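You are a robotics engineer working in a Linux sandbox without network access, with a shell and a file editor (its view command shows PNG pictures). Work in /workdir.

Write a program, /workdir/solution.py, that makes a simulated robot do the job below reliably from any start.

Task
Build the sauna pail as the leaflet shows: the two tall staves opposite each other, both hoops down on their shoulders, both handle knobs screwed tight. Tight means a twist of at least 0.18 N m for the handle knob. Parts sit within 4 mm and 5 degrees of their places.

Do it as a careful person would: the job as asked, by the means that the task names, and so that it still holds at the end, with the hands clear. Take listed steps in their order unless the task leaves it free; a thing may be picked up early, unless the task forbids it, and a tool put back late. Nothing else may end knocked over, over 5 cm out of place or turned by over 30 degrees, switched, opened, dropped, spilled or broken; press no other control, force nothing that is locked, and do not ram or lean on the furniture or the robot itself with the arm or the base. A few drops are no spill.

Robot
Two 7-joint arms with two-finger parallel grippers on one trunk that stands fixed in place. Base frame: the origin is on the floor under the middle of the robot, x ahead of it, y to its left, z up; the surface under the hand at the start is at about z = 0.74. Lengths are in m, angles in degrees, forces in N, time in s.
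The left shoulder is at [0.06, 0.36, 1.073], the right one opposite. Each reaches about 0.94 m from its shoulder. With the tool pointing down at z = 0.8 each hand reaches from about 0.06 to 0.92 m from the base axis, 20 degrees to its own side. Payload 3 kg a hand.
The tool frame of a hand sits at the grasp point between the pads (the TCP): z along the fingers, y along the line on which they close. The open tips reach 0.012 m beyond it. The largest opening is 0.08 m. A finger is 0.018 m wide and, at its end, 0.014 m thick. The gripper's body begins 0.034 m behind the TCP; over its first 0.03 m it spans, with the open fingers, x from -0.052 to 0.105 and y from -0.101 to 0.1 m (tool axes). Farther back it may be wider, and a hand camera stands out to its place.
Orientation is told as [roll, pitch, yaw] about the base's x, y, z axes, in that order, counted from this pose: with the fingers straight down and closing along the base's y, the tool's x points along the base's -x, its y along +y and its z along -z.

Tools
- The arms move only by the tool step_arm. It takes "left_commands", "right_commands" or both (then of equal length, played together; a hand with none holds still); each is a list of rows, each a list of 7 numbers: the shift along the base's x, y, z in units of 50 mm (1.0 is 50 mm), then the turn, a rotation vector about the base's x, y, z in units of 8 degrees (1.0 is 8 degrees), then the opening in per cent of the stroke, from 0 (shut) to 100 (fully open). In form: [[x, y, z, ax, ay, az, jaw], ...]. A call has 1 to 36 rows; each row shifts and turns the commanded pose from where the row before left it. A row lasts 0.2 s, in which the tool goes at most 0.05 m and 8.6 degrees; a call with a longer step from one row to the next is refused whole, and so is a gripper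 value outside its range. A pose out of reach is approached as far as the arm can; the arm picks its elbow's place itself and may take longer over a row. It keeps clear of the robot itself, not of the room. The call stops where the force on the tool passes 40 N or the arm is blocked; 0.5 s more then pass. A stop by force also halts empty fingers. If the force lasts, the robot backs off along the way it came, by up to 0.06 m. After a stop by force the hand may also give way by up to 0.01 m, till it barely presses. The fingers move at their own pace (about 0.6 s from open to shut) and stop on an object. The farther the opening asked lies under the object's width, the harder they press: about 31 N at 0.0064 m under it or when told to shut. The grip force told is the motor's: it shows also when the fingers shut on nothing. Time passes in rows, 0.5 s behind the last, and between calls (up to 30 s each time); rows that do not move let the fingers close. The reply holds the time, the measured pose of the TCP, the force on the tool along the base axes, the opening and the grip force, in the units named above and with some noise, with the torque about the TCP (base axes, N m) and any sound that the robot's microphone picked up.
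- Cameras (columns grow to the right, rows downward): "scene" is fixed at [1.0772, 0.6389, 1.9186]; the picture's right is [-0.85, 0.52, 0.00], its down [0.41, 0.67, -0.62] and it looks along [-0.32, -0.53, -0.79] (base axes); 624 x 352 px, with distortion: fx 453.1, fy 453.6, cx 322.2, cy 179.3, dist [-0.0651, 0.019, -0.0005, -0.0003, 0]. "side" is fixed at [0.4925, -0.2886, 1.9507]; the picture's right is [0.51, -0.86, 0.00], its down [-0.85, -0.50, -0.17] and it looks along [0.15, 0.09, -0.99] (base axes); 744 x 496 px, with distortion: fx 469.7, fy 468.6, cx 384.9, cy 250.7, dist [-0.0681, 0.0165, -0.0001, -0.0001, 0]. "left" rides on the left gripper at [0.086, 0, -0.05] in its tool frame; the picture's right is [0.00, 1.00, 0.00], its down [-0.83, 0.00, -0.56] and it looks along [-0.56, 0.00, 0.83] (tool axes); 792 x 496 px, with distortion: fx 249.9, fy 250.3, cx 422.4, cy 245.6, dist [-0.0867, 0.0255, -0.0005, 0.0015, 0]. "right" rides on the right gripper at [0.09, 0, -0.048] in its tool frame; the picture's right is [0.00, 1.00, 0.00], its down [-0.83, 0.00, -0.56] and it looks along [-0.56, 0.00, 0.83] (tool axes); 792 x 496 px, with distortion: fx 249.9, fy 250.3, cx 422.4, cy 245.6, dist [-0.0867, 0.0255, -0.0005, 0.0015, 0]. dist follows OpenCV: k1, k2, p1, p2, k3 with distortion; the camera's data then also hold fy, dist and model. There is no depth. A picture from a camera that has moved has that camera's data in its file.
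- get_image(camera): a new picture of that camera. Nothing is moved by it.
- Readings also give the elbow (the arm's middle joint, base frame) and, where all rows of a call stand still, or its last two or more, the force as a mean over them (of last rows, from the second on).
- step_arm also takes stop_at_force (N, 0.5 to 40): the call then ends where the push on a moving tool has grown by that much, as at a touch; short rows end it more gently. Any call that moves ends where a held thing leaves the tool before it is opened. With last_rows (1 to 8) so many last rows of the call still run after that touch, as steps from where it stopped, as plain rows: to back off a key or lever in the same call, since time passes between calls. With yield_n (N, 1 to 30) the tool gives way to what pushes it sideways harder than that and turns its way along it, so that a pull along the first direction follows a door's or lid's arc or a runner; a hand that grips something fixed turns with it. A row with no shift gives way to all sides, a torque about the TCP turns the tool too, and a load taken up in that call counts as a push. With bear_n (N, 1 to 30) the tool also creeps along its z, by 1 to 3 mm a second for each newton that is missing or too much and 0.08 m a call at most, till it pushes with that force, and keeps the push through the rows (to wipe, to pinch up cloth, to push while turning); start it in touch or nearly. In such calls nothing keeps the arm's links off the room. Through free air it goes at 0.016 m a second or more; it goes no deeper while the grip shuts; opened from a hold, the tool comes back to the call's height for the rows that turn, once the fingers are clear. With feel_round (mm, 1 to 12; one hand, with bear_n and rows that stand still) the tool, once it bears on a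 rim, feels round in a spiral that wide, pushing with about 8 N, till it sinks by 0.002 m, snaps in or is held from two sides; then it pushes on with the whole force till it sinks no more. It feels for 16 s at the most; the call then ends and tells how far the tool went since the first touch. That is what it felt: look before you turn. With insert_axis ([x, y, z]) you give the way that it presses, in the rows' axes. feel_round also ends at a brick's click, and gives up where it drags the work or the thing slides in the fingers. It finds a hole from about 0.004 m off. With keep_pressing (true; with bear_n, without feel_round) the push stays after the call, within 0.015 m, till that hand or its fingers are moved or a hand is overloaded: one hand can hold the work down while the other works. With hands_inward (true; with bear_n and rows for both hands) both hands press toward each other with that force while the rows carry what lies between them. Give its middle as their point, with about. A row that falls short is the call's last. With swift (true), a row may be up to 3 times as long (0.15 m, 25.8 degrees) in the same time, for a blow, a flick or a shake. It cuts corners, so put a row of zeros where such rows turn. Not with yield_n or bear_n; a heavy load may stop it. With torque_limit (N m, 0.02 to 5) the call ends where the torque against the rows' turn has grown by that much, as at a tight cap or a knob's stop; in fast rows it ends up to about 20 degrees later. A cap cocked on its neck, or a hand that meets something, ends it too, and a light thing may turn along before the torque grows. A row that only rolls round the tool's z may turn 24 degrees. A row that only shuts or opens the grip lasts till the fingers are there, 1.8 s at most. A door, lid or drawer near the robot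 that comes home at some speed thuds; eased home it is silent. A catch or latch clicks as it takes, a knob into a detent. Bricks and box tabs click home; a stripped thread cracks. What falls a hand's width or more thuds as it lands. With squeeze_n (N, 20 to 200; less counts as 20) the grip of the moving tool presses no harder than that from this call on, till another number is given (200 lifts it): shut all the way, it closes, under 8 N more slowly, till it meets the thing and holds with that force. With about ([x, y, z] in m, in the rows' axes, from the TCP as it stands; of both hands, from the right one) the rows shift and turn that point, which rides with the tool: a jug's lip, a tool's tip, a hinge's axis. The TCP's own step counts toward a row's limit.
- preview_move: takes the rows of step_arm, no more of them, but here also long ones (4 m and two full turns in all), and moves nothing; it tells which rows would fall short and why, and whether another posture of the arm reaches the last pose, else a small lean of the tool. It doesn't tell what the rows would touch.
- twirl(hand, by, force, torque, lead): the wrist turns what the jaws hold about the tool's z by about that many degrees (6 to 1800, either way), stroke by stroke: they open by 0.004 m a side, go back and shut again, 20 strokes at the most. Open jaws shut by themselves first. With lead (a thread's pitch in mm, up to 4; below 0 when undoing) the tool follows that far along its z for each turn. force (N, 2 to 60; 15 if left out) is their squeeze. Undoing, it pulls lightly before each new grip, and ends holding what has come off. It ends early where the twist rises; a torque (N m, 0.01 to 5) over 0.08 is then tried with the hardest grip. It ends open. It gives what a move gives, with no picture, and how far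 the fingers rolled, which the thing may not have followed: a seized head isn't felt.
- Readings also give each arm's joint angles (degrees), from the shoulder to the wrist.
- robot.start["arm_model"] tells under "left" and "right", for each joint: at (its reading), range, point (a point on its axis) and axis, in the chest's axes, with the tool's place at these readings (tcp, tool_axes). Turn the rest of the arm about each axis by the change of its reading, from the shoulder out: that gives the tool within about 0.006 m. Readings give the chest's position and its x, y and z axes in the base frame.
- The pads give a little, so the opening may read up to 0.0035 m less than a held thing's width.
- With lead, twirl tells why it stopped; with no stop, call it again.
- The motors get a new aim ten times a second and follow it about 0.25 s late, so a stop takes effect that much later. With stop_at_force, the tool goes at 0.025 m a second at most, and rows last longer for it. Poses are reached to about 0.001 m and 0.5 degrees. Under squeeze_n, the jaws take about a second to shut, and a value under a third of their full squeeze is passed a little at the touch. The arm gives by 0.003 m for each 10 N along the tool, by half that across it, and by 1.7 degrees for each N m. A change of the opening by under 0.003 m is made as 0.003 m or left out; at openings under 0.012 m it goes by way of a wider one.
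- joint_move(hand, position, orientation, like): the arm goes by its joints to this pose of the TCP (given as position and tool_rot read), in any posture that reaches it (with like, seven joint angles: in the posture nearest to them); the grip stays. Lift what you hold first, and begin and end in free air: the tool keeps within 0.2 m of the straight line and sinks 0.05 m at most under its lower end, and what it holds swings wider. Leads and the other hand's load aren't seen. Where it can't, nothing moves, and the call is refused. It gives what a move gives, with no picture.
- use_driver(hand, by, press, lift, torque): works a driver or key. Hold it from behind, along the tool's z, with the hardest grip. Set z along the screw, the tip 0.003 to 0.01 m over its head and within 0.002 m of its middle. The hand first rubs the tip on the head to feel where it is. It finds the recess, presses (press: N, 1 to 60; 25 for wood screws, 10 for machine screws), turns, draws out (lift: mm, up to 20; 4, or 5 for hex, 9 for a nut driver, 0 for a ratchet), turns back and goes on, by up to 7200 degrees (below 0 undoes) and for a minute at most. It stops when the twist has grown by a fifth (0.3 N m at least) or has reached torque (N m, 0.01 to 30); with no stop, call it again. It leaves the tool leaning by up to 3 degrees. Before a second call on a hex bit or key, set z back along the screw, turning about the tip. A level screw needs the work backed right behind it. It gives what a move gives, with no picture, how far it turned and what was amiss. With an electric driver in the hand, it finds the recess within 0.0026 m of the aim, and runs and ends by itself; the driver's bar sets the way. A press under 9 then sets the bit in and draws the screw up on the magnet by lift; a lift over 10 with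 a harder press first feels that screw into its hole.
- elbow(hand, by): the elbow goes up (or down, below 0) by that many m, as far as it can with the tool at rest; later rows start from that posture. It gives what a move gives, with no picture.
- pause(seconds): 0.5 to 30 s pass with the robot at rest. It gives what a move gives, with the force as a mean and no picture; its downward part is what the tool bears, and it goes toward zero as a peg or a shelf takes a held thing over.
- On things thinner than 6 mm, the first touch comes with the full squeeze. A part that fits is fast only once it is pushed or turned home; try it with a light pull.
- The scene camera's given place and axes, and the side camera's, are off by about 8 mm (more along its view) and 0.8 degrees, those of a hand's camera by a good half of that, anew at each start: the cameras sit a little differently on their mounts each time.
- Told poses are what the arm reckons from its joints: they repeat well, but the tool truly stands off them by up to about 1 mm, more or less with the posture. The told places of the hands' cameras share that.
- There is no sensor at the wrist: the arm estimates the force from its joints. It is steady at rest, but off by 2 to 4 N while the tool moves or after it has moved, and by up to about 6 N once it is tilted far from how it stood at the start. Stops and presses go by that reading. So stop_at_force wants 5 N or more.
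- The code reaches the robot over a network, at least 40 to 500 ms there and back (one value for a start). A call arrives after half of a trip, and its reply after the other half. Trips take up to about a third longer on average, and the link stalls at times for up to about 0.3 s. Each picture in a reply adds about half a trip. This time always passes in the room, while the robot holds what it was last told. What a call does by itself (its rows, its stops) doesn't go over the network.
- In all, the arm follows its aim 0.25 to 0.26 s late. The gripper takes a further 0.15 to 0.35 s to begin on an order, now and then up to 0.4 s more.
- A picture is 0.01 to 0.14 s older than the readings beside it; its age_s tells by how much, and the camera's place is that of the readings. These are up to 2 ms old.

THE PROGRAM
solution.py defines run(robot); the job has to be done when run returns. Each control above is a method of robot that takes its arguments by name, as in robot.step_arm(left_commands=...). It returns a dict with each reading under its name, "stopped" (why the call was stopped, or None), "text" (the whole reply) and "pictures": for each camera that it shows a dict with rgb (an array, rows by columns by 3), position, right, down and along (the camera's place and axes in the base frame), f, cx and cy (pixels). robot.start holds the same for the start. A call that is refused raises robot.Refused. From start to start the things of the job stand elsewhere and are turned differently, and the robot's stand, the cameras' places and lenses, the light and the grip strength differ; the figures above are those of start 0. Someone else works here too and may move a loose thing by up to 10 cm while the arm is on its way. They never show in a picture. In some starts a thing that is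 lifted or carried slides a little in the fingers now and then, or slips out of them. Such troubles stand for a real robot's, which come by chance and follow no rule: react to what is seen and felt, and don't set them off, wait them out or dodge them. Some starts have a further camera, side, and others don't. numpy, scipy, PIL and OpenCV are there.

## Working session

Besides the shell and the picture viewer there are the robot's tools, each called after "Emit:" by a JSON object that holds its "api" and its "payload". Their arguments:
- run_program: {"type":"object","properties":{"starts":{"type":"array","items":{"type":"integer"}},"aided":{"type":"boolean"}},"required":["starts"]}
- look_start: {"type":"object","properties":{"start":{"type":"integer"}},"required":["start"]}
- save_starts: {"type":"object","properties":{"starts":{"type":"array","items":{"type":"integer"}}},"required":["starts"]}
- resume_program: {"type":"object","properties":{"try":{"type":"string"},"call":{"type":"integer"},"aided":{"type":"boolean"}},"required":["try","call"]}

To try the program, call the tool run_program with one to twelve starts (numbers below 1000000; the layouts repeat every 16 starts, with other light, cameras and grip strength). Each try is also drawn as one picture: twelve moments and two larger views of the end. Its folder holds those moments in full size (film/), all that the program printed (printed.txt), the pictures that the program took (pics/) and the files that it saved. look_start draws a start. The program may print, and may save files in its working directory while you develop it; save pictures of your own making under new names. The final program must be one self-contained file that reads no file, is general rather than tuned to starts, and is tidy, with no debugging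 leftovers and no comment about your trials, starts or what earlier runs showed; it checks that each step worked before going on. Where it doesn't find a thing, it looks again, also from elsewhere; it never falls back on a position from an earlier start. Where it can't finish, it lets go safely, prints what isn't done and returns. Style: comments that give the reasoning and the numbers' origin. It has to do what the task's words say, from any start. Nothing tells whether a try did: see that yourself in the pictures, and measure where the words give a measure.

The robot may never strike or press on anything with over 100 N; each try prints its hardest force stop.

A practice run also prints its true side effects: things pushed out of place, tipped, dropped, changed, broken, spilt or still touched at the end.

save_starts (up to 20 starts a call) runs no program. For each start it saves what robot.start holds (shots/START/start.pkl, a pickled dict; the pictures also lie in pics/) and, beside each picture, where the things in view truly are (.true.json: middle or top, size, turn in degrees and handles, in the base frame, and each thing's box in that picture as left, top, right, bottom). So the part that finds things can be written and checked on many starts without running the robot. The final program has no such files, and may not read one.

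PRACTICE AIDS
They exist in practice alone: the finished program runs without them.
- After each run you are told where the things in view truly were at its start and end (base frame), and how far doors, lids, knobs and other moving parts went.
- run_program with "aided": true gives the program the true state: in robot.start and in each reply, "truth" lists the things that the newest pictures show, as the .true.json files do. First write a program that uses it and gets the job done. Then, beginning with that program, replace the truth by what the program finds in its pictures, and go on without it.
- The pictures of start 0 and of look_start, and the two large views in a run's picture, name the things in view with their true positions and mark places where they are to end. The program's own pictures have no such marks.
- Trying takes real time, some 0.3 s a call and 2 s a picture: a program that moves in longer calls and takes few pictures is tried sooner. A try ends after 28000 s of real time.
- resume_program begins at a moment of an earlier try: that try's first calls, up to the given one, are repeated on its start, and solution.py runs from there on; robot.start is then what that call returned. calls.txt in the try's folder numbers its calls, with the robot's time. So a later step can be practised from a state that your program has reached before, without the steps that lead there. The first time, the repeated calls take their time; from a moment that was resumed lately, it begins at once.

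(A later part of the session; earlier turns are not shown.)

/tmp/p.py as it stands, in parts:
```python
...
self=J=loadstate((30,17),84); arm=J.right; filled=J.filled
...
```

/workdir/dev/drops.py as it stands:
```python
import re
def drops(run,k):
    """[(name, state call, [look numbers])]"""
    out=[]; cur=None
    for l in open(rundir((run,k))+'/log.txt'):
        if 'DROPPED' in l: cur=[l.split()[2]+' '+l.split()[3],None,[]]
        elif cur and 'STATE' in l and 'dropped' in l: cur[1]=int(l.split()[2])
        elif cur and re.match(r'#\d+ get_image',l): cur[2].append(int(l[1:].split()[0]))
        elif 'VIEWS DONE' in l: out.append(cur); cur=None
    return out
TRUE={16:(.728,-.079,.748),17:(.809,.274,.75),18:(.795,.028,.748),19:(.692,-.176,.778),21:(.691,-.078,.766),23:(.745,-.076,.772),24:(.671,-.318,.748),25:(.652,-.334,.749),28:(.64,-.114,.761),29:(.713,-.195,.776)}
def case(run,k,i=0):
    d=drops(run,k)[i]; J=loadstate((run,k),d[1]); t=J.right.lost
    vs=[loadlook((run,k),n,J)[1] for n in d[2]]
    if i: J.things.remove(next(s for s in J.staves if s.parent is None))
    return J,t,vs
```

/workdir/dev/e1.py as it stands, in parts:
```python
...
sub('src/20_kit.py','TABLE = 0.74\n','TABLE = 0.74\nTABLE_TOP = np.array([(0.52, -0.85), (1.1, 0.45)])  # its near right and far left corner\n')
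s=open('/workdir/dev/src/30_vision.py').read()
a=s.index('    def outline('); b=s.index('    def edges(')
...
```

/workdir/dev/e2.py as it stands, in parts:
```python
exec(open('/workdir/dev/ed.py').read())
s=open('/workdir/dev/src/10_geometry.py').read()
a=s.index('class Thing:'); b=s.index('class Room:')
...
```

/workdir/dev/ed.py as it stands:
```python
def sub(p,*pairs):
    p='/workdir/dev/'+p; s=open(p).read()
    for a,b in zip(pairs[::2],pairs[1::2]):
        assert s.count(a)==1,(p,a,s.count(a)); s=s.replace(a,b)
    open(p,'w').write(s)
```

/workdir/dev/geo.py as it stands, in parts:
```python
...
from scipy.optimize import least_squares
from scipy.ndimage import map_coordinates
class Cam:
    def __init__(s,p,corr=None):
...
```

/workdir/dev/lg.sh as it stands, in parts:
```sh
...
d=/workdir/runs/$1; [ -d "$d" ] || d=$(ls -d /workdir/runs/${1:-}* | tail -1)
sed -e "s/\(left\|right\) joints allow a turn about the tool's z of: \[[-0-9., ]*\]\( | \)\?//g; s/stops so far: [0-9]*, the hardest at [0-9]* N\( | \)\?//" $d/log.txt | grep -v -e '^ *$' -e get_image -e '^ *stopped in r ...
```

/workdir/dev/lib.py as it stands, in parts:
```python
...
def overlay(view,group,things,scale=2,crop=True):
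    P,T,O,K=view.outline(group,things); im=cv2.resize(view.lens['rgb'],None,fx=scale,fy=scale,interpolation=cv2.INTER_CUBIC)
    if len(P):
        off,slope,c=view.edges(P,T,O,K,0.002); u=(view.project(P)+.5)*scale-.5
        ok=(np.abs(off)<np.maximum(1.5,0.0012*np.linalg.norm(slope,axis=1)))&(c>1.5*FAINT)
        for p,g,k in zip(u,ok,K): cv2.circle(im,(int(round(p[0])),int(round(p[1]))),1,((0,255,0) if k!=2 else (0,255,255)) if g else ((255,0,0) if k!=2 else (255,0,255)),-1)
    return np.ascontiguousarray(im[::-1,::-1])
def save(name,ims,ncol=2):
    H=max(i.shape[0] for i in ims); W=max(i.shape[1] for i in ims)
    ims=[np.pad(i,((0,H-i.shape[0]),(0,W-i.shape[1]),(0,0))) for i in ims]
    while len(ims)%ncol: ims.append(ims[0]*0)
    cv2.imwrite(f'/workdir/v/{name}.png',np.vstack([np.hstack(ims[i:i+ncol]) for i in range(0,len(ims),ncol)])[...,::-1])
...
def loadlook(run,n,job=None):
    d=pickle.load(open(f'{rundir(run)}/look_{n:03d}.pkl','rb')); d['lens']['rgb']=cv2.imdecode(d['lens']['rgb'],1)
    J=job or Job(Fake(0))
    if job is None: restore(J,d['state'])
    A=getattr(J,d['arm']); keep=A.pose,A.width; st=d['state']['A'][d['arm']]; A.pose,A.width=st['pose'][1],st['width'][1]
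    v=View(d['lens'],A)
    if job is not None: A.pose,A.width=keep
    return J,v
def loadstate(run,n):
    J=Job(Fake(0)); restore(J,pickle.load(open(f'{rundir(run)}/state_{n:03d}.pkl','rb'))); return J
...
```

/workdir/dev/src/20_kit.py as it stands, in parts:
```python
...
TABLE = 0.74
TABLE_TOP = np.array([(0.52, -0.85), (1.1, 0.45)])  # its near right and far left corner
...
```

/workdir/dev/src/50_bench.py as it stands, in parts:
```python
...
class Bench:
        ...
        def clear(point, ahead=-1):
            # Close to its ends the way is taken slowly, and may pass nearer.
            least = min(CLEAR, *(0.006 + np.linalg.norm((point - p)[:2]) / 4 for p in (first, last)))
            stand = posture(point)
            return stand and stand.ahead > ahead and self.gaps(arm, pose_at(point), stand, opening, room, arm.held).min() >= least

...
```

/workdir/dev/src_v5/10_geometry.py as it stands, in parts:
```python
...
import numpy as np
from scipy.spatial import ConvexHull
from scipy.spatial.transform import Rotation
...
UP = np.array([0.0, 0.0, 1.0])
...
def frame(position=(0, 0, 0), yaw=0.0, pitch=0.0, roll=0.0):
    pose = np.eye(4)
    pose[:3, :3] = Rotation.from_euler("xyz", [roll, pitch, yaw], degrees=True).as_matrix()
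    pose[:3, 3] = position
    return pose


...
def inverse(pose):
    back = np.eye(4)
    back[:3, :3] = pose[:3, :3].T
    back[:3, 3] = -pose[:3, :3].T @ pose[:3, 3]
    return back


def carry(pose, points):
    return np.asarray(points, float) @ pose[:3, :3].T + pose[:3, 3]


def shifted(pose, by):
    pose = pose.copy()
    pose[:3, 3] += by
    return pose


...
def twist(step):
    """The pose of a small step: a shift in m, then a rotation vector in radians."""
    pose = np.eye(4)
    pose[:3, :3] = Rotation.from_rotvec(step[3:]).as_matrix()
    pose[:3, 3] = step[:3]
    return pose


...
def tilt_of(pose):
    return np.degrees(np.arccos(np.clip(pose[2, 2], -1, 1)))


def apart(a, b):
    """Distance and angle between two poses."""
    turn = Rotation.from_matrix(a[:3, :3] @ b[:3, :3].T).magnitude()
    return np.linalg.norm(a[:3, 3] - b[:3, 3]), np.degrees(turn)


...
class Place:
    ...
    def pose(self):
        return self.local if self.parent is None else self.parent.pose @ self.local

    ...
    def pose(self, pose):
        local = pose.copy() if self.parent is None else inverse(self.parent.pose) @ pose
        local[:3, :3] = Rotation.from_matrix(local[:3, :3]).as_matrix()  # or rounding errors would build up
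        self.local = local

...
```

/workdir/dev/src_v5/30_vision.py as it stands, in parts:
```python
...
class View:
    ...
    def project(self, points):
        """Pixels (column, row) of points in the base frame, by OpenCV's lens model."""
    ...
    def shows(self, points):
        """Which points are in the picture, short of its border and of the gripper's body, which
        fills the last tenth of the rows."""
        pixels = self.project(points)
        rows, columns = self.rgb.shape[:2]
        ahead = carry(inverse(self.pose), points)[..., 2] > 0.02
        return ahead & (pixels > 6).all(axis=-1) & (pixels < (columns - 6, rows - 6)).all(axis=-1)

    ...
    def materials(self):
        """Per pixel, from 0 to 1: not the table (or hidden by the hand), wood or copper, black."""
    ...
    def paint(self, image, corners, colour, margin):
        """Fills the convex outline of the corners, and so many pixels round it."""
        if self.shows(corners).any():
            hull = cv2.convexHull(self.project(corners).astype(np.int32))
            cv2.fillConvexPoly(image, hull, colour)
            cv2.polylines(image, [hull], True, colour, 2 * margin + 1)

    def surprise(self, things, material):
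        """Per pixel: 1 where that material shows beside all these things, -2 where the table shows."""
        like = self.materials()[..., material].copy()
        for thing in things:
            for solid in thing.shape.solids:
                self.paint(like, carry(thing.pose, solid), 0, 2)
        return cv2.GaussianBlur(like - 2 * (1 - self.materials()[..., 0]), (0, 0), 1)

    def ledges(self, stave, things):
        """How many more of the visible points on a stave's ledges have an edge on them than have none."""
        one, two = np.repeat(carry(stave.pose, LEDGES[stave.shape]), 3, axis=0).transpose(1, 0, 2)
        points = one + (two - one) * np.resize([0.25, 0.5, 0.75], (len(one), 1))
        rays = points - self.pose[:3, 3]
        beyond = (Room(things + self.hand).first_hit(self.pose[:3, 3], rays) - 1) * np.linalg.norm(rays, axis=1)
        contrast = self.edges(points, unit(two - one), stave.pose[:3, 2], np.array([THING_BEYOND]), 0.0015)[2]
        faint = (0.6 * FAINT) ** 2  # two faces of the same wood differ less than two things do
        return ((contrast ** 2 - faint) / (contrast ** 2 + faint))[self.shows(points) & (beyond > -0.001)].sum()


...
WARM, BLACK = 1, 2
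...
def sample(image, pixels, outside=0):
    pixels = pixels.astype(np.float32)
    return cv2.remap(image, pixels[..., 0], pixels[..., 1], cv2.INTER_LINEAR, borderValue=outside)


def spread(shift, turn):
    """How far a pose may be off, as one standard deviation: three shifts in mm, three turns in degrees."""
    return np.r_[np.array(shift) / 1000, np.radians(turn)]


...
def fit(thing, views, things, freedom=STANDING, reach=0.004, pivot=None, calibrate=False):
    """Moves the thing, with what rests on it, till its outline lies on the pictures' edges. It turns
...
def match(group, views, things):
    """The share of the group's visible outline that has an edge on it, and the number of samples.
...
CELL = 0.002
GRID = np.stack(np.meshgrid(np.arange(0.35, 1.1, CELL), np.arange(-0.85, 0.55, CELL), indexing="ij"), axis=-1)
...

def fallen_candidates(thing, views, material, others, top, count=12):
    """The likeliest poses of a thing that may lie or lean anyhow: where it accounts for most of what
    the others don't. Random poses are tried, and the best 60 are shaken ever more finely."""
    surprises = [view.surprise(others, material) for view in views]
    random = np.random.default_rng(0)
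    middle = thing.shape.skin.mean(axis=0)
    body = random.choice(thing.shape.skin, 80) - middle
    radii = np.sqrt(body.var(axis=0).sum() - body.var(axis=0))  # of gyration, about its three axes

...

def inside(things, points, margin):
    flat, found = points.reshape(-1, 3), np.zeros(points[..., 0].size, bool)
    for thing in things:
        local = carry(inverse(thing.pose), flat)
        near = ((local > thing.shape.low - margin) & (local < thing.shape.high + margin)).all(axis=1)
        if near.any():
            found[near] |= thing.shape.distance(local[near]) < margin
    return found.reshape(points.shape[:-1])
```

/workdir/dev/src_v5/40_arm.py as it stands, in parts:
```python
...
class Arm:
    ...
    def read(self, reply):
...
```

View /workdir/v/a.png

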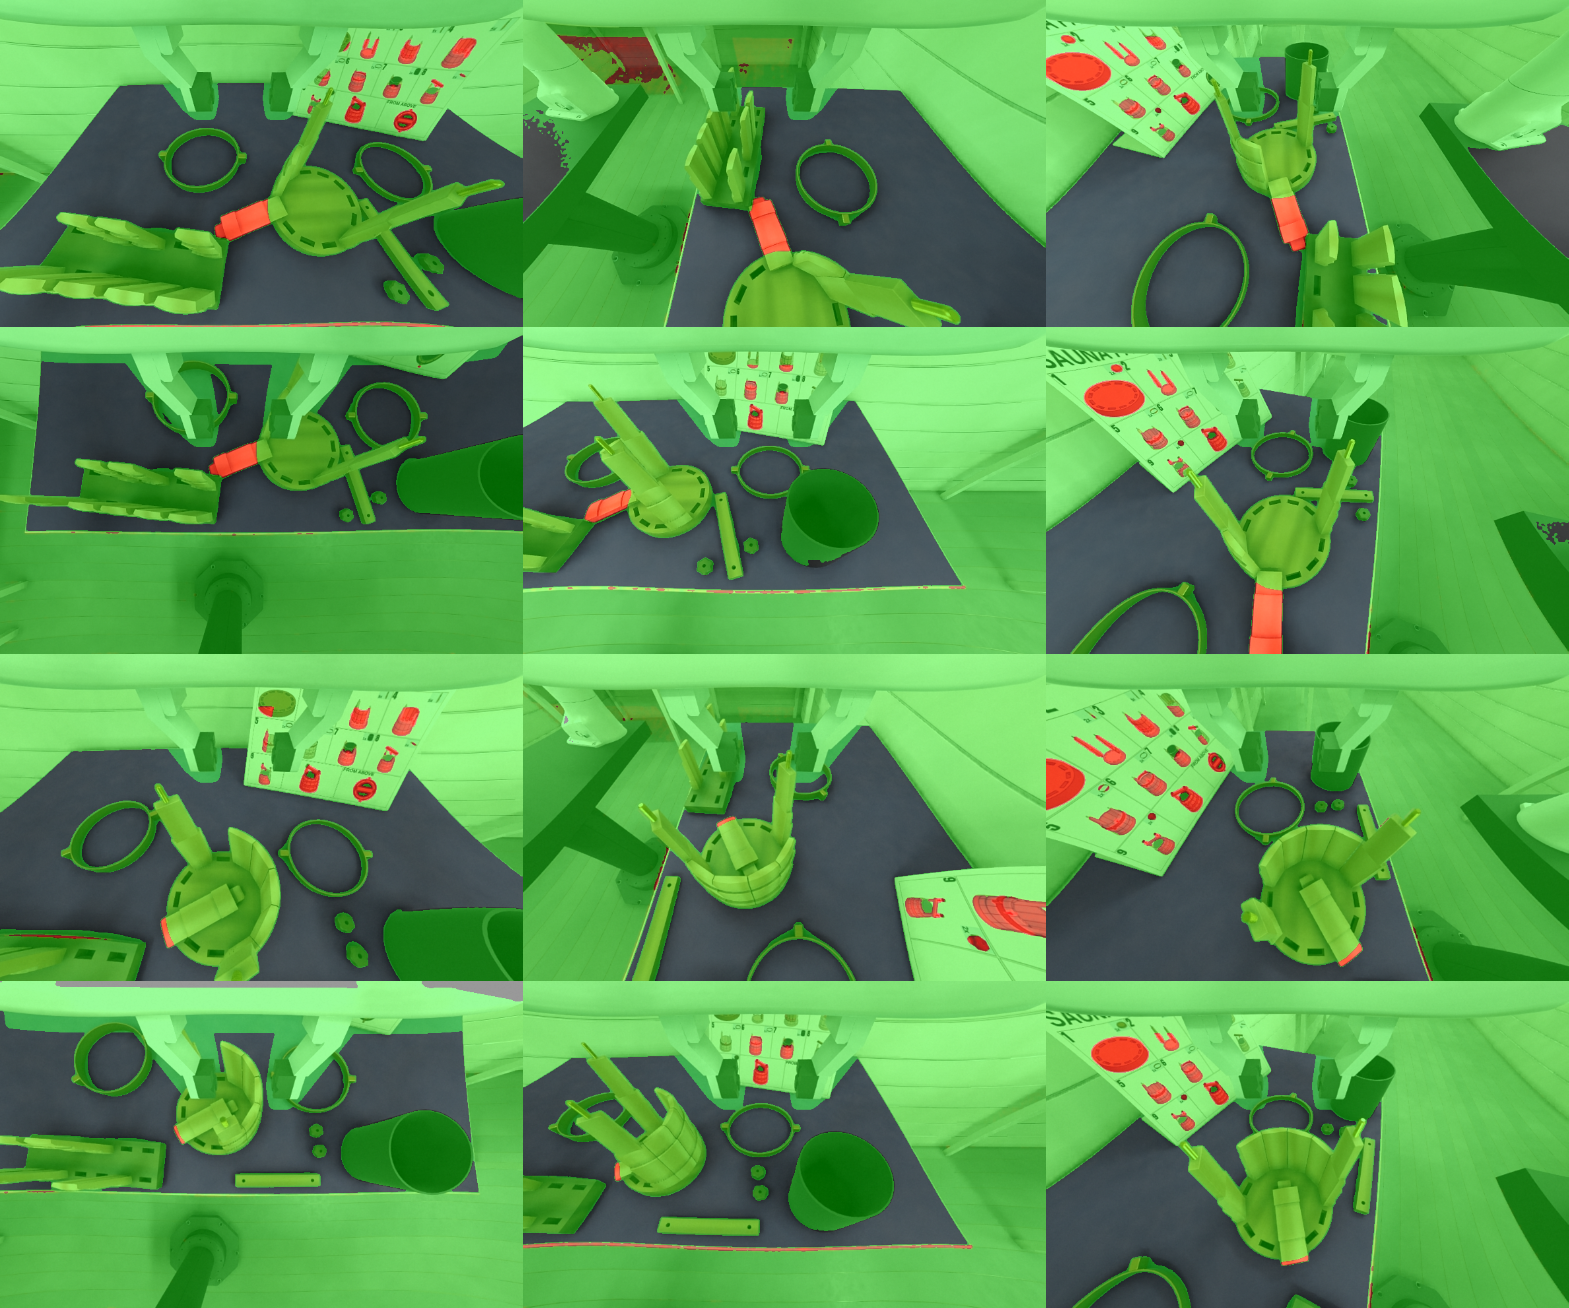

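```bash
cd /workdir; cat > dev/t21.py <<'E'
exec(open('/workdir/dev/lib.py').read()); exec(open('/workdir/dev/drops.py').read())
import sys
say=lambda *a:None
ims=[]
LOOSE=spread((5,5,5),(8,8,8))
for k in [int(a) for a in sys.argv[1:]] or TRUE:
    J,t,vs=case(38,k); others=[x for x in J.things if x is not t]; t0=time.time()
    cs=fallen_candidates(t,vs,WARM,others,J.top,count=6); t1=time.time(); res=[]
    mid=frame((t.shape.low+t.shape.high)/2)
    for c in cs:
        for flip in ((0,0),(180,0),(0,180),(180,180)):
            t.pose=c@mid@frame(yaw=flip[0],pitch=flip[1])@inverse(mid)
            fit(t,vs,J.things,LOOSE,0.008,t.pose@mid); s,n=match([t],vs,J.things)
            res.append((round(s,2),round(n),t.pose))
    res.sort(key=lambda r:-r[0])
    print(k,f'{t1-t0:.1f}s {time.time()-t1:.1f}s','cands',[round(1e3*np.linalg.norm((c@mid)[:3,3]-TRUE[k])) for c in cs],[(s,n,round(1e3*np.linalg.norm((p@mid)[:3,3]-TRUE[k])),round(apart(p,res[0][2])[1])) for s,n,p in res[:6]],flush=True)
E
OMP_NUM_THREADS=1 timeout 550 python dev/t21.py | sed 's/np.float64//g'
```

```text
16 6.2s 10.2s cands [14, 14, 14, 16, 14, 13] [((0.67), 658, 12, 0), ((0.66), 655, 10, 1), ((0.66), 661, 11, 1), ((0.65), 653, 11, 5), ((0.65), 624, 9, 177), ((0.64), 656, 11, 5)]
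17 6.1s 9.0s cands [735, 779, 718, 705, 693, 690] [((0.47), 89, 686, 0), ((0.43), 95, 729, 176), ((0.43), 84, 776, 173), ((0.42), 95, 701, 10), ((0.42), 99, 698, 5), ((0.41), 88, 716, 177)]
18 10.5s 11.1s cands [13, 17, 13, 16, 17, 16] [((0.7), 562, 3, 0), ((0.7), 568, 3, 0), ((0.61), 546, 7, 172), ((0.57), 534, 6, 175), ((0.54), 569, 6, 173), ((0.53), 562, 6, 173)]
19 6.0s 8.7s cands [408, 410, 393, 392, 391, 389] [((0.52), 220, 391, 0), ((0.51), 222, 391, 0), ((0.44), 228, 380, 168), ((0.44), 228, 381, 179), ((0.44), 224, 380, 168), ((0.43), 186, 409, 7)]
21 6.1s 9.8s cands [8, 6, 9, 8, 8, 8] [((0.83), 542, 7, 0), ((0.82), 538, 7, 1), ((0.8), 544, 6, 3), ((0.8), 546, 6, 3), ((0.8), 546, 6, 3), ((0.79), 548, 6, 3)]
23 6.1s 10.1s cands [13, 13, 13, 12, 13, 13] [((0.58), 468, 9, 0), ((0.58), 468, 9, 1), ((0.58), 464, 11, 170), ((0.57), 467, 12, 171), ((0.57), 466, 9, 0), ((0.57), 468, 9, 1)]
24 6.1s 9.8s cands [13, 13, 14, 14, 12, 14] [((0.5), 686, 14, 0), ((0.49), 660, 8, 168), ((0.47), 682, 13, 167), ((0.46), 685, 13, 167), ((0.46), 676, 14, 167), ((0.46), 682, 12, 168)]
25 5.9s 9.8s cands [11, 11, 11, 12, 12, 12] [((0.75), 684, 5, 0), ((0.75), 686, 5, 0), ((0.74), 683, 5, 0), ((0.54), 689, 4, 177), ((0.54), 691, 4, 177), ((0.53), 698, 6, 137)]
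28 6.1s 9.7s cands [3, 3, 2, 2, 3, 3] [((0.86), 648, 1, 0), ((0.86), 648, 1, 0), ((0.86), 648, 1, 0), ((0.85), 648, 1, 0), ((0.85), 646, 1, 0), ((0.85), 646, 1, 0)]
29 6.1s 8.4s cands [365, 364, 363, 361, 362, 381] [((0.55), 183, 379, 0), ((0.54), 192, 348, 168), ((0.53), 208, 364, 3), ((0.53), 209, 364, 4), ((0.53), 194, 348, 168), ((0.52), 202, 348, 168)]
```

```bash
cd /workdir; cat > /tmp/e.py <<'E'
s=open('/workdir/dev/src/30_vision.py').read()
a=s.index('    def surprise('); b=s.index('    def ledges(')
s=s[:a]+'''    def surprise(self, things, material):
        """Per pixel: 1 where that material shows, -2 where another does, 0 where these things or the hand are."""
        like = 3 * cv2.erode(self.materials()[..., material], np.ones((3, 3))) - 2
        for thing in things + self.hand:
            for solid in thing.shape.solids:
                self.paint(like, carry(thing.pose, solid), 0, 1)
        return cv2.GaussianBlur(like, (0, 0), 1.5)

'''+s[b:]
a=s.index('def fallen_candidates('); b=s.index('def inside(')
s=s[:a]+'''def fallen_candidates(thing, views, material, others, count=4):
    """The likeliest poses of a thing that may lie or lean anyhow: where it accounts for most of what
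    the others don't, and as low as it can. Random poses are tried, and the best are shaken ever more finely."""
    surprises = [view.surprise(others, material) for view in views]
    random = np.random.default_rng(0)
    middle = thing.shape.skin.mean(axis=0)
    body = random.choice(thing.shape.skin, 100) - middle
    radii = np.sqrt(body.var(axis=0).sum() - body.var(axis=0))  # of gyration, about its three axes
    cells = np.stack(np.meshgrid(*(np.arange(*ends, 0.004) for ends in (*TABLE_TOP.T, (TABLE, TABLE + 0.24))), indexing="ij"), axis=-1)
    flat = cells.reshape(len(cells), -1, 3)
    worth = sum(sample(surprise, view.project(flat)) * view.shows(flat) for view, surprise in zip(views, surprises)) / len(views)
    worth = np.where(inside(others, cells, -0.002), -2, worth.reshape(cells.shape[:3]))

    def rate(turns, places):
        points = body @ turns.transpose(0, 2, 1) + places[:, None]
        values = map_coordinates(worth, ((points - cells[0, 0, 0]) / 0.004).T, order=1, mode="grid-constant", cval=-2)
        return values.mean(axis=0) - 2 * (places[:, 2] - TABLE)

    spots = cells.reshape(-1, 3)[np.argsort(-worth.ravel())[:300]]
    turns = Rotation.from_quat(random.normal(size=(20000, 4))).as_matrix()
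    places = random.choice(spots, len(turns)) - (turns @ random.choice(body, len(turns))[..., None])[..., 0]
    best = np.argsort(-rate(turns, places))[:60]
    for size in np.geomspace(0.02, 0.0015, 50):
        shake = size * random.normal(size=(60 * 30, 6)) * random.random((60 * 30, 1))
        shake[::30] = 0
        turns = np.repeat(turns[best], 30, axis=0) @ Rotation.from_rotvec(shake[:, 3:] / radii).as_matrix()
        places = np.repeat(places[best], 30, axis=0) + shake[:, :3]
        rates = rate(turns, places)
        best = 30 * np.arange(60) + rates.reshape(60, 30).argmax(axis=1)
    poses = []
    for k in sorted(best, key=lambda k: -rates[k]):
        pose = shifted(twist(np.r_[-turns[k] @ middle, Rotation.from_matrix(turns[k]).as_rotvec()]), places[k])
        if all(apart(pose, other)[0] > 0.01 or apart(pose, other)[1] > 15 for other in poses):
            say(round(rates[k], 2))
            poses.append(pose)
    return poses[:count]


'''+s[b:]
open('/workdir/dev/src/30_vision.py','w').write(s)
exec(open('/workdir/dev/ed.py').read())
sub('src/10_geometry.py','from scipy.spatial import ConvexHull','from scipy.ndimage import map_coordinates\nfrom scipy.spatial import ConvexHull')
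E
python /tmp/e.py; cat > dev/t21.py <<'E'
exec(open('/workdir/dev/lib.py').read()); exec(open('/workdir/dev/drops.py').read())
import sys,resource
R=[]
say=lambda *a:R.append(a[0])
ims=[]
LOOSE=spread((8,8,8),(10,10,10))
for k in [int(a) for a in sys.argv[1:]] or TRUE:
    J,t,vs=case(38,k); others=[x for x in J.things if x is not t]; t0=time.time(); R.clear()
    cs=fallen_candidates(t,vs,WARM,others,count=6); t1=time.time(); res=[]
    mid=frame((t.shape.low+t.shape.high)/2)
    for c in cs:
        t.pose=c
        fit(t,vs,J.things,LOOSE,0.01,t.pose@mid); s,n=match([t],vs,J.things)
        res.append((round(s,2),round(n),t.pose))
    print(k,f'{t1-t0:.1f}s {time.time()-t1:.1f}s','cands',[(r,round(1e3*np.linalg.norm((c@mid)[:3,3]-TRUE[k]))) for c,r in zip(cs,R)][:4],[(s,n,round(1e3*np.linalg.norm((p@mid)[:3,3]-TRUE[k])),round(apart(p,res[0][2])[1])) for s,n,p in res[:6]],flush=True)
print(resource.getrusage(0).ru_maxrss/1e3,'MB')
E
OMP_NUM_THREADS=1 timeout 550 python dev/t21.py | sed 's/np.float64//g; s/(\([0-9.-]*\))/\1/g'
```

```text
16 7.6s 2.7s cands [(0.63, 14), (0.62, 16), (0.58, 15), (0.57, 16)] [(0.65, 648, 11, 0), (0.62, 632, 4, 175), (0.6, 640, 9, 174), (0.61, 627, 8, 178), (0.47, 521, 54, 176), (0.33, 428, 65, 171)]
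17 7.6s 2.6s cands [(0.33, 18), (0.32, 15), (0.22, 34), (0.2, 65)] [(0.85, 484, 3, 0), (0.66, 448, 19, 72), (0.2, 397, 39, 70), (0.28, 530, 84, 176), (0.36, 473, 32, 62), (0.5, 448, 22, 110)]
18 7.7s 3.1s cands [(0.53, 15), (0.53, 15), (0.51, 15), (0.5, 11)] [(0.36, 520, 21, 0), (0.67, 531, 3, 93), (0.72, 569, 2, 92), (0.72, 564, 3, 95), (0.51, 565, 12, 180), (0.44, 552, 8, 177)]
19 8.2s 2.7s cands [(-0.01, 7), (-0.02, 410), (-0.03, 16), (-0.03, 18)] [(0.99, 267, 2, 0), (0.41, 203, 392, 82), (0.99, 268, 2, 0), (0.99, 267, 2, 0), (0.39, 254, 402, 180), (0.39, 280, 34, 38)]
21 7.9s 2.8s cands [(0.59, 7), (0.58, 12), (0.56, 12), (0.55, 15)] [(0.83, 539, 7, 0), (0.68, 536, 20, 176), (0.67, 542, 3, 176), (0.8, 545, 6, 3), (0.66, 548, 3, 176), (0.8, 546, 6, 4)]
23 8.1s 2.8s cands [(0.41, 12), (0.41, 10), (0.4, 16), (0.39, 7)] [(0.88, 455, 4, 0), (0.59, 449, 5, 162), (0.5, 472, 17, 33), (0.86, 460, 3, 5), (0.57, 468, 9, 148), (0.35, 430, 7, 48)]
24 7.8s 2.7s cands [(0.7, 14), (0.69, 14), (0.68, 16), (0.61, 14)] [(0.25, 673, 7, 0), (0.48, 678, 8, 176), (0.4, 665, 9, 174), (0.3, 677, 8, 171), (0.48, 656, 8, 155), (0.44, 694, 13, 145)]
25 7.4s 2.8s cands [(0.73, 13), (0.71, 15), (0.7, 13), (0.65, 17)] [(0.42, 704, 17, 0), (0.34, 684, 19, 177), (0.37, 682, 20, 170), (0.47, 696, 6, 173), (0.55, 686, 6, 103), (0.22, 582, 27, 146)]
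28 7.6s 2.7s cands [(0.68, 5), (0.66, 7), (0.65, 5), (0.54, 11)] [(0.49, 692, 2, 0), (0.74, 603, 8, 178), (0.86, 647, 1, 172), (0.49, 701, 3, 177), (0.86, 650, 1, 172), (0.27, 547, 31, 179)]
29 7.5s 2.4s cands [(-0.03, 376), (-0.03, 366), (-0.04, 365), (-0.05, 369)] [(0.49, 200, 357, 0), (0.47, 199, 347, 3), (0.46, 206, 361, 58), (0.46, 236, 372, 79), (0.48, 234, 373, 174), (0.49, 244, 383, 174)]
616.78 MB
```

```bash
cd /workdir; cat > /tmp/e.py <<'E'
exec(open('/workdir/dev/ed.py').read())
sub('src/30_vision.py',
'like = 3 * cv2.erode(self.materials()[..., material], np.ones((3, 3))) - 2','like = 3 * self.materials()[..., material] - 2',
'return cv2.GaussianBlur(like, (0, 0), 1.5)','return like',
'''    cells = np.stack(np.meshgrid(*(np.arange(*ends, 0.004) for ends in (*TABLE_TOP.T, (TABLE, TABLE + 0.24))), indexing="ij"), axis=-1)
    flat = cells.reshape(len(cells), -1, 3)
    worth = sum(sample(surprise, view.project(flat)) * view.shows(flat) for view, surprise in zip(views, surprises)) / len(views)
    worth = np.where(inside(others, cells, -0.002), -2, worth.reshape(cells.shape[:3]))
''','''    size, layers = 0.003, []
    ground = np.stack(np.meshgrid(*(np.arange(*ends, size) for ends in TABLE_TOP.T), [TABLE], indexing="ij"), axis=-1)[:, :, 0]
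    for z in np.arange(0, 0.16, size):
        points = ground + z * UP
        seen = [sample(surprise, view.project(points)) * view.shows(points) for view, surprise in zip(views, surprises)]
        layers.append(np.where(inside(others, points, -0.002), -2, np.mean(seen, axis=0)))
    worth = np.dstack(layers)
''',
'''((points - cells[0, 0, 0]) / 0.004).T, order=1, mode="grid-constant", cval=-2)
        return values.mean(axis=0) - 2 * (places[:, 2] - TABLE)''','''((points - ground[0, 0]) / size).T, order=1, mode="grid-constant", cval=-2)
        return values.mean(axis=0) - 6 * (places[:, 2] - TABLE)''',
'spots = cells.reshape(-1, 3)[np.argsort(-worth.ravel())[:300]]','spots = ground[0, 0] + size * np.transpose(np.unravel_index(np.argsort(-worth.ravel())[:500], worth.shape))',
'''    for size in np.geomspace(0.02, 0.0015, 50):
        shake = size *''','''    for reach in np.geomspace(0.02, 0.0015, 50):
        shake = reach *''')
E
python /tmp/e.py; sed -i 's/^    print(k,f/    t.pose=max(res,key=lambda r:r[0])[2]; v=max(vs,key=lambda v:match([t],[v],J.things)[1]); u=(v.project((t.pose@mid)[None,:3,3])[0]*2).astype(int); ims.append(np.pad(overlay(v,[t],J.things,2)[::-1,::-1],((190,190),(190,190),(0,0)))[u[1]:u[1]+380,u[0]:u[0]+380][::-1,::-1]); save("a",ims,5)\n    print(k,f/' dev/t21.py; OMP_NUM_THREADS=1 timeout 550 python dev/t21.py | sed 's/np.float64//g; s/(\([0-9.-]*\))/\1/g'
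```

```text
16 9.1s 2.8s cands [(0.63, 12), (0.63, 14), (0.62, 2), (0.61, 14)] [(0.66, 654, 11, 0), (0.65, 666, 10, 2), (0.84, 582, 4, 131), (0.59, 661, 10, 9), (0.62, 628, 4, 176), (0.75, 585, 5, 154)]
17 8.9s 2.8s cands [(0.33, 3), (0.33, 10), (0.33, 3), (0.32, 4)] [(0.96, 498, 3, 0), (0.86, 478, 3, 176), (0.85, 480, 3, 177), (0.87, 478, 4, 176), (0.96, 513, 3, 1), (0.96, 510, 3, 0)]
18 9.1s 3.1s cands [(0.55, 2), (0.53, 6), (0.53, 11), (0.51, 12)] [(0.72, 564, 2, 0), (0.69, 528, 1, 165), (0.7, 563, 2, 3), (0.64, 551, 5, 179), (0.69, 527, 1, 165), (0.57, 548, 4, 175)]
19 9.0s 2.4s cands [(0.04, 407), (0.02, 422), (0.01, 414), (0.0, 418)] [(0.4, 249, 419, 0), (0.44, 192, 417, 170), (0.41, 222, 390, 176), (0.51, 257, 431, 13), (0.37, 255, 403, 171), (0.43, 259, 410, 21)]
21 9.1s 2.8s cands [(0.54, 11), (0.53, 9), (0.52, 4), (0.52, 4)] [(0.79, 511, 20, 0), (0.75, 546, 8, 174), (0.66, 544, 3, 163), (0.94, 548, 2, 180), (0.68, 524, 13, 177), (0.26, 515, 8, 73)]
23 9.1s 2.9s cands [(0.34, 2), (0.32, 3), (0.32, 4), (0.31, 1)] [(0.6, 452, 4, 0), (0.59, 446, 5, 5), (0.87, 456, 4, 167), (0.86, 458, 3, 169), (0.86, 458, 4, 167), (0.86, 456, 3, 171)]
24 9.2s 2.9s cands [(0.7, 1), (0.7, 3), (0.68, 14), (0.67, 15)] [(0.73, 672, 4, 0), (0.69, 661, 5, 179), (0.5, 685, 14, 133), (0.48, 667, 8, 177), (0.36, 647, 4, 91), (0.4, 667, 9, 180)]
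25 9.2s 2.8s cands [(0.77, 2), (0.72, 13), (0.7, 13), (0.68, 14)] [(0.87, 684, 2, 0), (0.74, 685, 5, 176), (0.43, 697, 15, 121), (0.38, 690, 9, 174), (0.86, 680, 3, 2), (0.53, 663, 5, 179)]
28 9.2s 2.9s cands [(0.71, 4), (0.71, 2), (0.67, 7), (0.65, 11)] [(0.49, 689, 1, 0), (0.86, 646, 1, 172), (0.73, 602, 8, 178), (0.49, 722, 17, 9), (0.69, 623, 7, 177), (0.48, 699, 3, 176)]
29 9.3s 2.5s cands [(0.03, 380), (0.02, 368), (0.01, 374), (0.01, 377)] [(0.44, 235, 385, 0), (0.46, 234, 369, 177), (0.47, 232, 371, 175), (0.47, 230, 392, 40), (0.46, 196, 391, 171), (0.47, 194, 381, 171)]
482.428 MB
```

View /workdir/v/a.png

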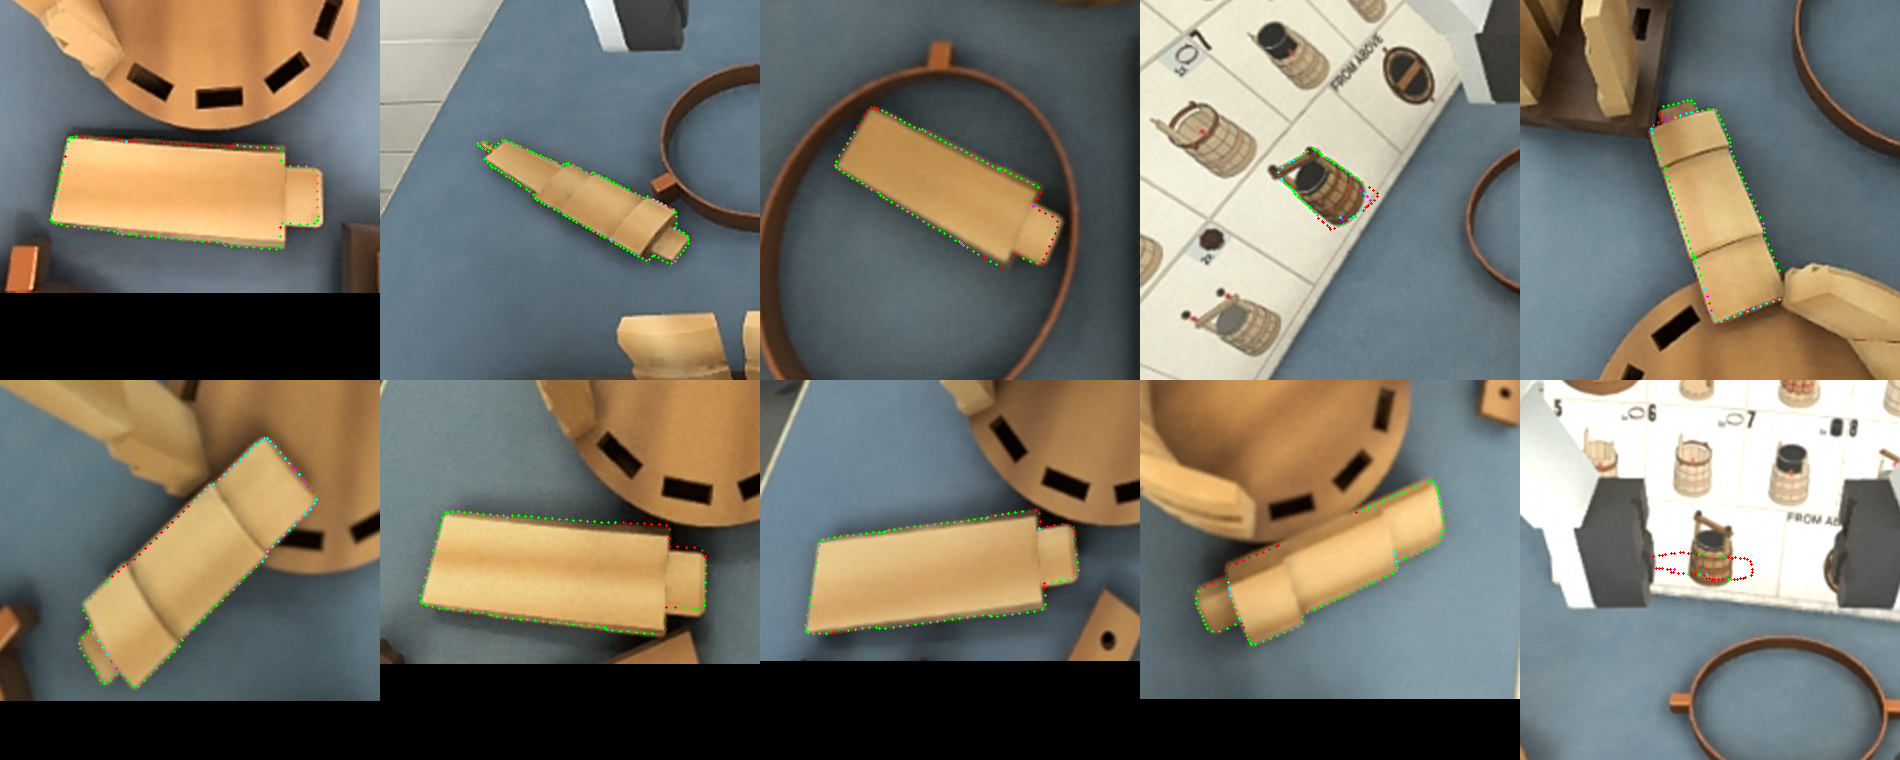

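```bash
cd /workdir; cat > /tmp/e.py <<'E'
s=open('/workdir/dev/src/30_vision.py').read()
a=s.index('def fallen_candidates('); b=s.index('def inside(')
s=s[:a]+'''def fallen_candidates(thing, views, material, others, top, count=6):
    """The likeliest poses of a thing that may lie or lean anyhow: where it accounts for most of what
    the others don't, as close as can be to what is under it. Random poses are tried against a
    map of 4 mm cubes, and the best 60 are shaken ever more finely."""
    surprises, size = [view.surprise(others, material) for view in views], 2 * CELL
    ground = np.dstack([GRID, np.full(GRID.shape[:2], TABLE)])[::2, ::2]
    beyond = cv2.dilate(top, np.ones((31, 31)))[::2, ::2] == 0  # the leaflet has wood in its drawings
    layers, support = [], 0.0
    for z in np.arange(0, 0.24, size):
        points = ground + z * UP
        seen = np.mean([sample(surprise, view.project(points)) * view.shows(points) for view, surprise in zip(views, surprises)], axis=0)
        taken = inside(others, points, -0.002)
        support = np.where(taken, z, support)
        layers.append(np.where(taken | beyond, -2, seen - 6 * np.minimum(z - support, 0.03)))
    worth, random = np.dstack(layers), np.random.default_rng(0)
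    middle = thing.shape.skin.mean(axis=0)
    body = random.choice(thing.shape.skin, 100) - middle
    radii = np.sqrt(body.var(axis=0).sum() - body.var(axis=0))  # of gyration, about its three axes

    def rate(turns, places):
        points = body @ turns.transpose(0, 2, 1) + places[:, None] - ground[0, 0]
        return map_coordinates(worth, points.T / size, order=1, mode="grid-constant", cval=-2).mean(axis=0)

    spots = ground[0, 0] + size * np.transpose(np.unravel_index(np.argsort(-worth.ravel())[:300], worth.shape))
    turns = Rotation.from_quat(random.normal(size=(20000, 4))).as_matrix()
    places = random.choice(spots, len(turns)) - (turns @ random.choice(body, len(turns))[..., None])[..., 0]
    best = np.argsort(-rate(turns, places))[:60]
    for reach in np.geomspace(0.02, 0.0015, 50):
        shake = reach * random.normal(size=(60 * 30, 6)) * random.random((60 * 30, 1))
        shake[::30] = 0
        turns = np.repeat(turns[best], 30, axis=0) @ Rotation.from_rotvec(shake[:, 3:] / radii).as_matrix()
        places = np.repeat(places[best], 30, axis=0) + shake[:, :3]
        rates = rate(turns, places)
        best = 30 * np.arange(60) + rates.reshape(60, 30).argmax(axis=1)
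    poses = []
    for k in sorted(best, key=lambda k: -rates[k]):
        pose = shifted(twist(np.r_[-turns[k] @ middle, Rotation.from_matrix(turns[k]).as_rotvec()]), places[k])
        if all(apart(pose, other)[0] > 0.01 or apart(pose, other)[1] > 15 for other in poses):
            say(round(rates[k], 2))
            poses.append(pose)
    return poses[:count]


'''+s[b:]
open('/workdir/dev/src/30_vision.py','w').write(s)
E
python /tmp/e.py; sed -i 's/others,count=6/others,J.top,count=8/; s/res\[:6\]\]/sorted(res,key=lambda r:-r[0])[:5]]/; s/apart(p,res\[0\]\[2\])/apart(p,t.pose)/' dev/t21.py;  OMP_NUM_THREADS=1 timeout 550 python dev/t21.py | sed 's/np.float64//g; s/(\([0-9.-]*\))/\1/g'
cat > dev/t22.py <<'E'
exec(open('/workdir/dev/lib.py').read()); exec(open('/workdir/dev/drops.py').read())
R=[]; say=lambda *a:R.append(a[0]); ims=[]
LOOSE=spread((8,8,8),(10,10,10))
cs=[case(38,k,1)+(k,) for k in (16,17,18,20,24,28,29)]
J=loadstate((36,42),327); cs.append((J,J.knobs[0],[loadlook((36,42),n,J)[1] for n in range(330,341,2)],42))
for J,t,vs,k in cs:
    if k in TRUE:
        J0,s,vs0=case(38,k); o=[x for x in J0.things if x is not s]; mid=frame((s.shape.low+s.shape.high)/2); res=[]
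        for c in fallen_candidates(s,vs0,WARM,o,J0.top):
            s.pose=c; fit(s,vs0,J0.things,LOOSE,0.01,s.pose@mid); res.append((match([s],vs0,J0.things)[0],s.pose))
        s.pose=max(res,key=lambda r:r[0])[1]; J.things.append(s)
    others=[x for x in J.things if x is not t]; mid=frame((t.shape.low+t.shape.high)/2); res=[]; R.clear()
    for c in fallen_candidates(t,vs,WARM,others,J.top,count=12):
        t.pose=c; fit(t,vs,J.things,LOOSE,0.006,t.pose@mid); s,n=match([t],vs,J.things); res.append((round(s,2),round(n),t.pose))
    res.sort(key=lambda r:-r[0]); t.pose=res[0][2]
    print(k,R[:2],np.round((t.pose@mid)[:3,3],3),[(s,n,round(tilt_of(p))) for s,n,p in res[:6]],flush=True)
    v=max(vs,key=lambda v:match([t],[v],J.things)[1]); u=(v.project((t.pose@mid)[None,:3,3])[0]*3).astype(int); ims.append(np.pad(overlay(v,[t],J.things,3)[::-1,::-1],((150,150),(150,150),(0,0)))[u[1]:u[1]+300,u[0]:u[0]+300][::-1,::-1])
save("a",ims,4)
E
OMP_NUM_THREADS=1 timeout 400 python dev/t22.py | sed 's/np.float64//g; s/(\([0-9.-]*\))/\1/g'
```

```text
16 8.4s 3.8s cands [(0.64, 14), (0.63, 14), (0.62, 15), (0.61, 1)] [(0.84, 575, 4, 0), (0.66, 653, 10, 132), (0.64, 633, 5, 46), (0.62, 631, 4, 179), (0.6, 642, 9, 180)]
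17 8.3s 3.6s cands [(0.33, 10), (0.32, 5), (0.3, 14), (0.3, 18)] [(0.97, 502, 3, 0), (0.86, 477, 3, 175), (0.86, 484, 3, 176), (0.85, 483, 3, 175), (0.8, 466, 11, 20)]
18 8.2s 3.9s cands [(0.54, 2), (0.52, 13), (0.52, 13), (0.51, 15)] [(0.72, 562, 2, 0), (0.7, 565, 2, 2), (0.67, 536, 3, 176), (0.65, 555, 5, 180), (0.53, 572, 6, 174)]
19 7.8s 3.7s cands [(-0.0, 10), (-0.0, 3), (-0.02, 50), (-0.02, 21)] [(0.99, 268, 2, 0), (0.99, 268, 2, 0), (0.99, 268, 2, 0), (0.67, 134, 10, 178), (0.66, 276, 12, 9)]
21 8.3s 3.8s cands [(0.56, 4), (0.55, 7), (0.55, 12), (0.55, 13)] [(0.82, 540, 7, 0), (0.81, 540, 7, 0), (0.8, 511, 20, 179), (0.72, 563, 4, 179), (0.68, 528, 13, 4)]
23 8.2s 3.7s cands [(0.4, 14), (0.39, 6), (0.39, 1), (0.38, 3)] [(0.87, 453, 4, 0), (0.86, 462, 3, 5), (0.61, 452, 5, 162), (0.6, 450, 4, 169), (0.59, 451, 5, 164)]
24 7.9s 3.7s cands [(0.7, 14), (0.69, 15), (0.69, 15), (0.69, 14)] [(0.74, 672, 3, 0), (0.54, 653, 3, 178), (0.51, 684, 14, 132), (0.47, 678, 9, 179), (0.41, 668, 9, 180)]
25 7.9s 3.7s cands [(0.73, 13), (0.73, 13), (0.72, 2), (0.7, 14)] [(0.87, 682, 2, 0), (0.85, 682, 3, 3), (0.63, 654, 7, 179), (0.54, 693, 7, 151), (0.47, 696, 6, 54)]
28 8.2s 3.7s cands [(0.73, 3), (0.7, 3), (0.7, 7), (0.56, 5)] [(0.86, 647, 1, 0), (0.8, 642, 3, 3), (0.72, 603, 8, 175), (0.49, 693, 2, 172), (0.49, 697, 3, 176)]
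29 8.1s 3.3s cands [(-0.11, 337), (-0.13, 329), (-0.18, 331), (-0.18, 325)] [(0.51, 246, 344, 0), (0.48, 229, 339, 173), (0.45, 218, 324, 176), (0.45, 210, 344, 176), (0.43, 206, 345, 101)]
509.652 MB
16 [0.58, 0.57] [ 0.579 -0.348  0.755] [(0.84, 280, 131), (0.77, 288, 117), (0.71, 334, 53), (0.7, 358, 53), (0.7, 351, 48), (0.69, 349, 47)]
17 [0.41, 0.4] [ 0.641 -0.372  0.754] [(0.89, 271, 126), (0.77, 318, 44), (0.74, 315, 50), (0.73, 300, 54), (0.73, 326, 51), (0.72, 322, 49)]
18 [0.49, 0.48] [ 0.646 -0.361  0.754] [(0.85, 253, 124), (0.75, 286, 62), (0.73, 301, 60), (0.73, 286, 62), (0.72, 300, 61), (0.72, 283, 65)]
20 [0.6, 0.6] [ 0.64  -0.33   0.749] [(0.89, 252, 102), (0.87, 252, 118), (0.84, 247, 107), (0.81, 304, 65), (0.8, 307, 64), (0.79, 306, 64)]
24 [0.7, 0.7] [ 0.928 -0.423  0.779] [(0.48, 231, 89), (0.47, 222, 89), (0.47, 218, 89), (0.47, 226, 89), (0.46, 226, 91), (0.46, 220, 90)]
28 [0.34, 0.34] [ 0.911 -0.448  0.75 ] [(0.87, 146, 12), (0.87, 164, 3), (0.87, 148, 5), (0.86, 120, 79), (0.85, 119, 166), (0.84, 111, 164)]
29 [0.42, 0.42] [ 0.695 -0.396  0.755] [(0.97, 204, 90), (0.97, 203, 90), (0.96, 205, 89), (0.95, 204, 89), (0.93, 214, 89), (0.74, 222, 104)]
42 [0.34, 0.34] [ 0.964 -0.439  0.775] [(0.5, 108, 100), (0.48, 93, 82), (0.37, 96, 156), (0.35, 125, 100), (0.34, 122, 100), (0.33, 101, 85)]
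```

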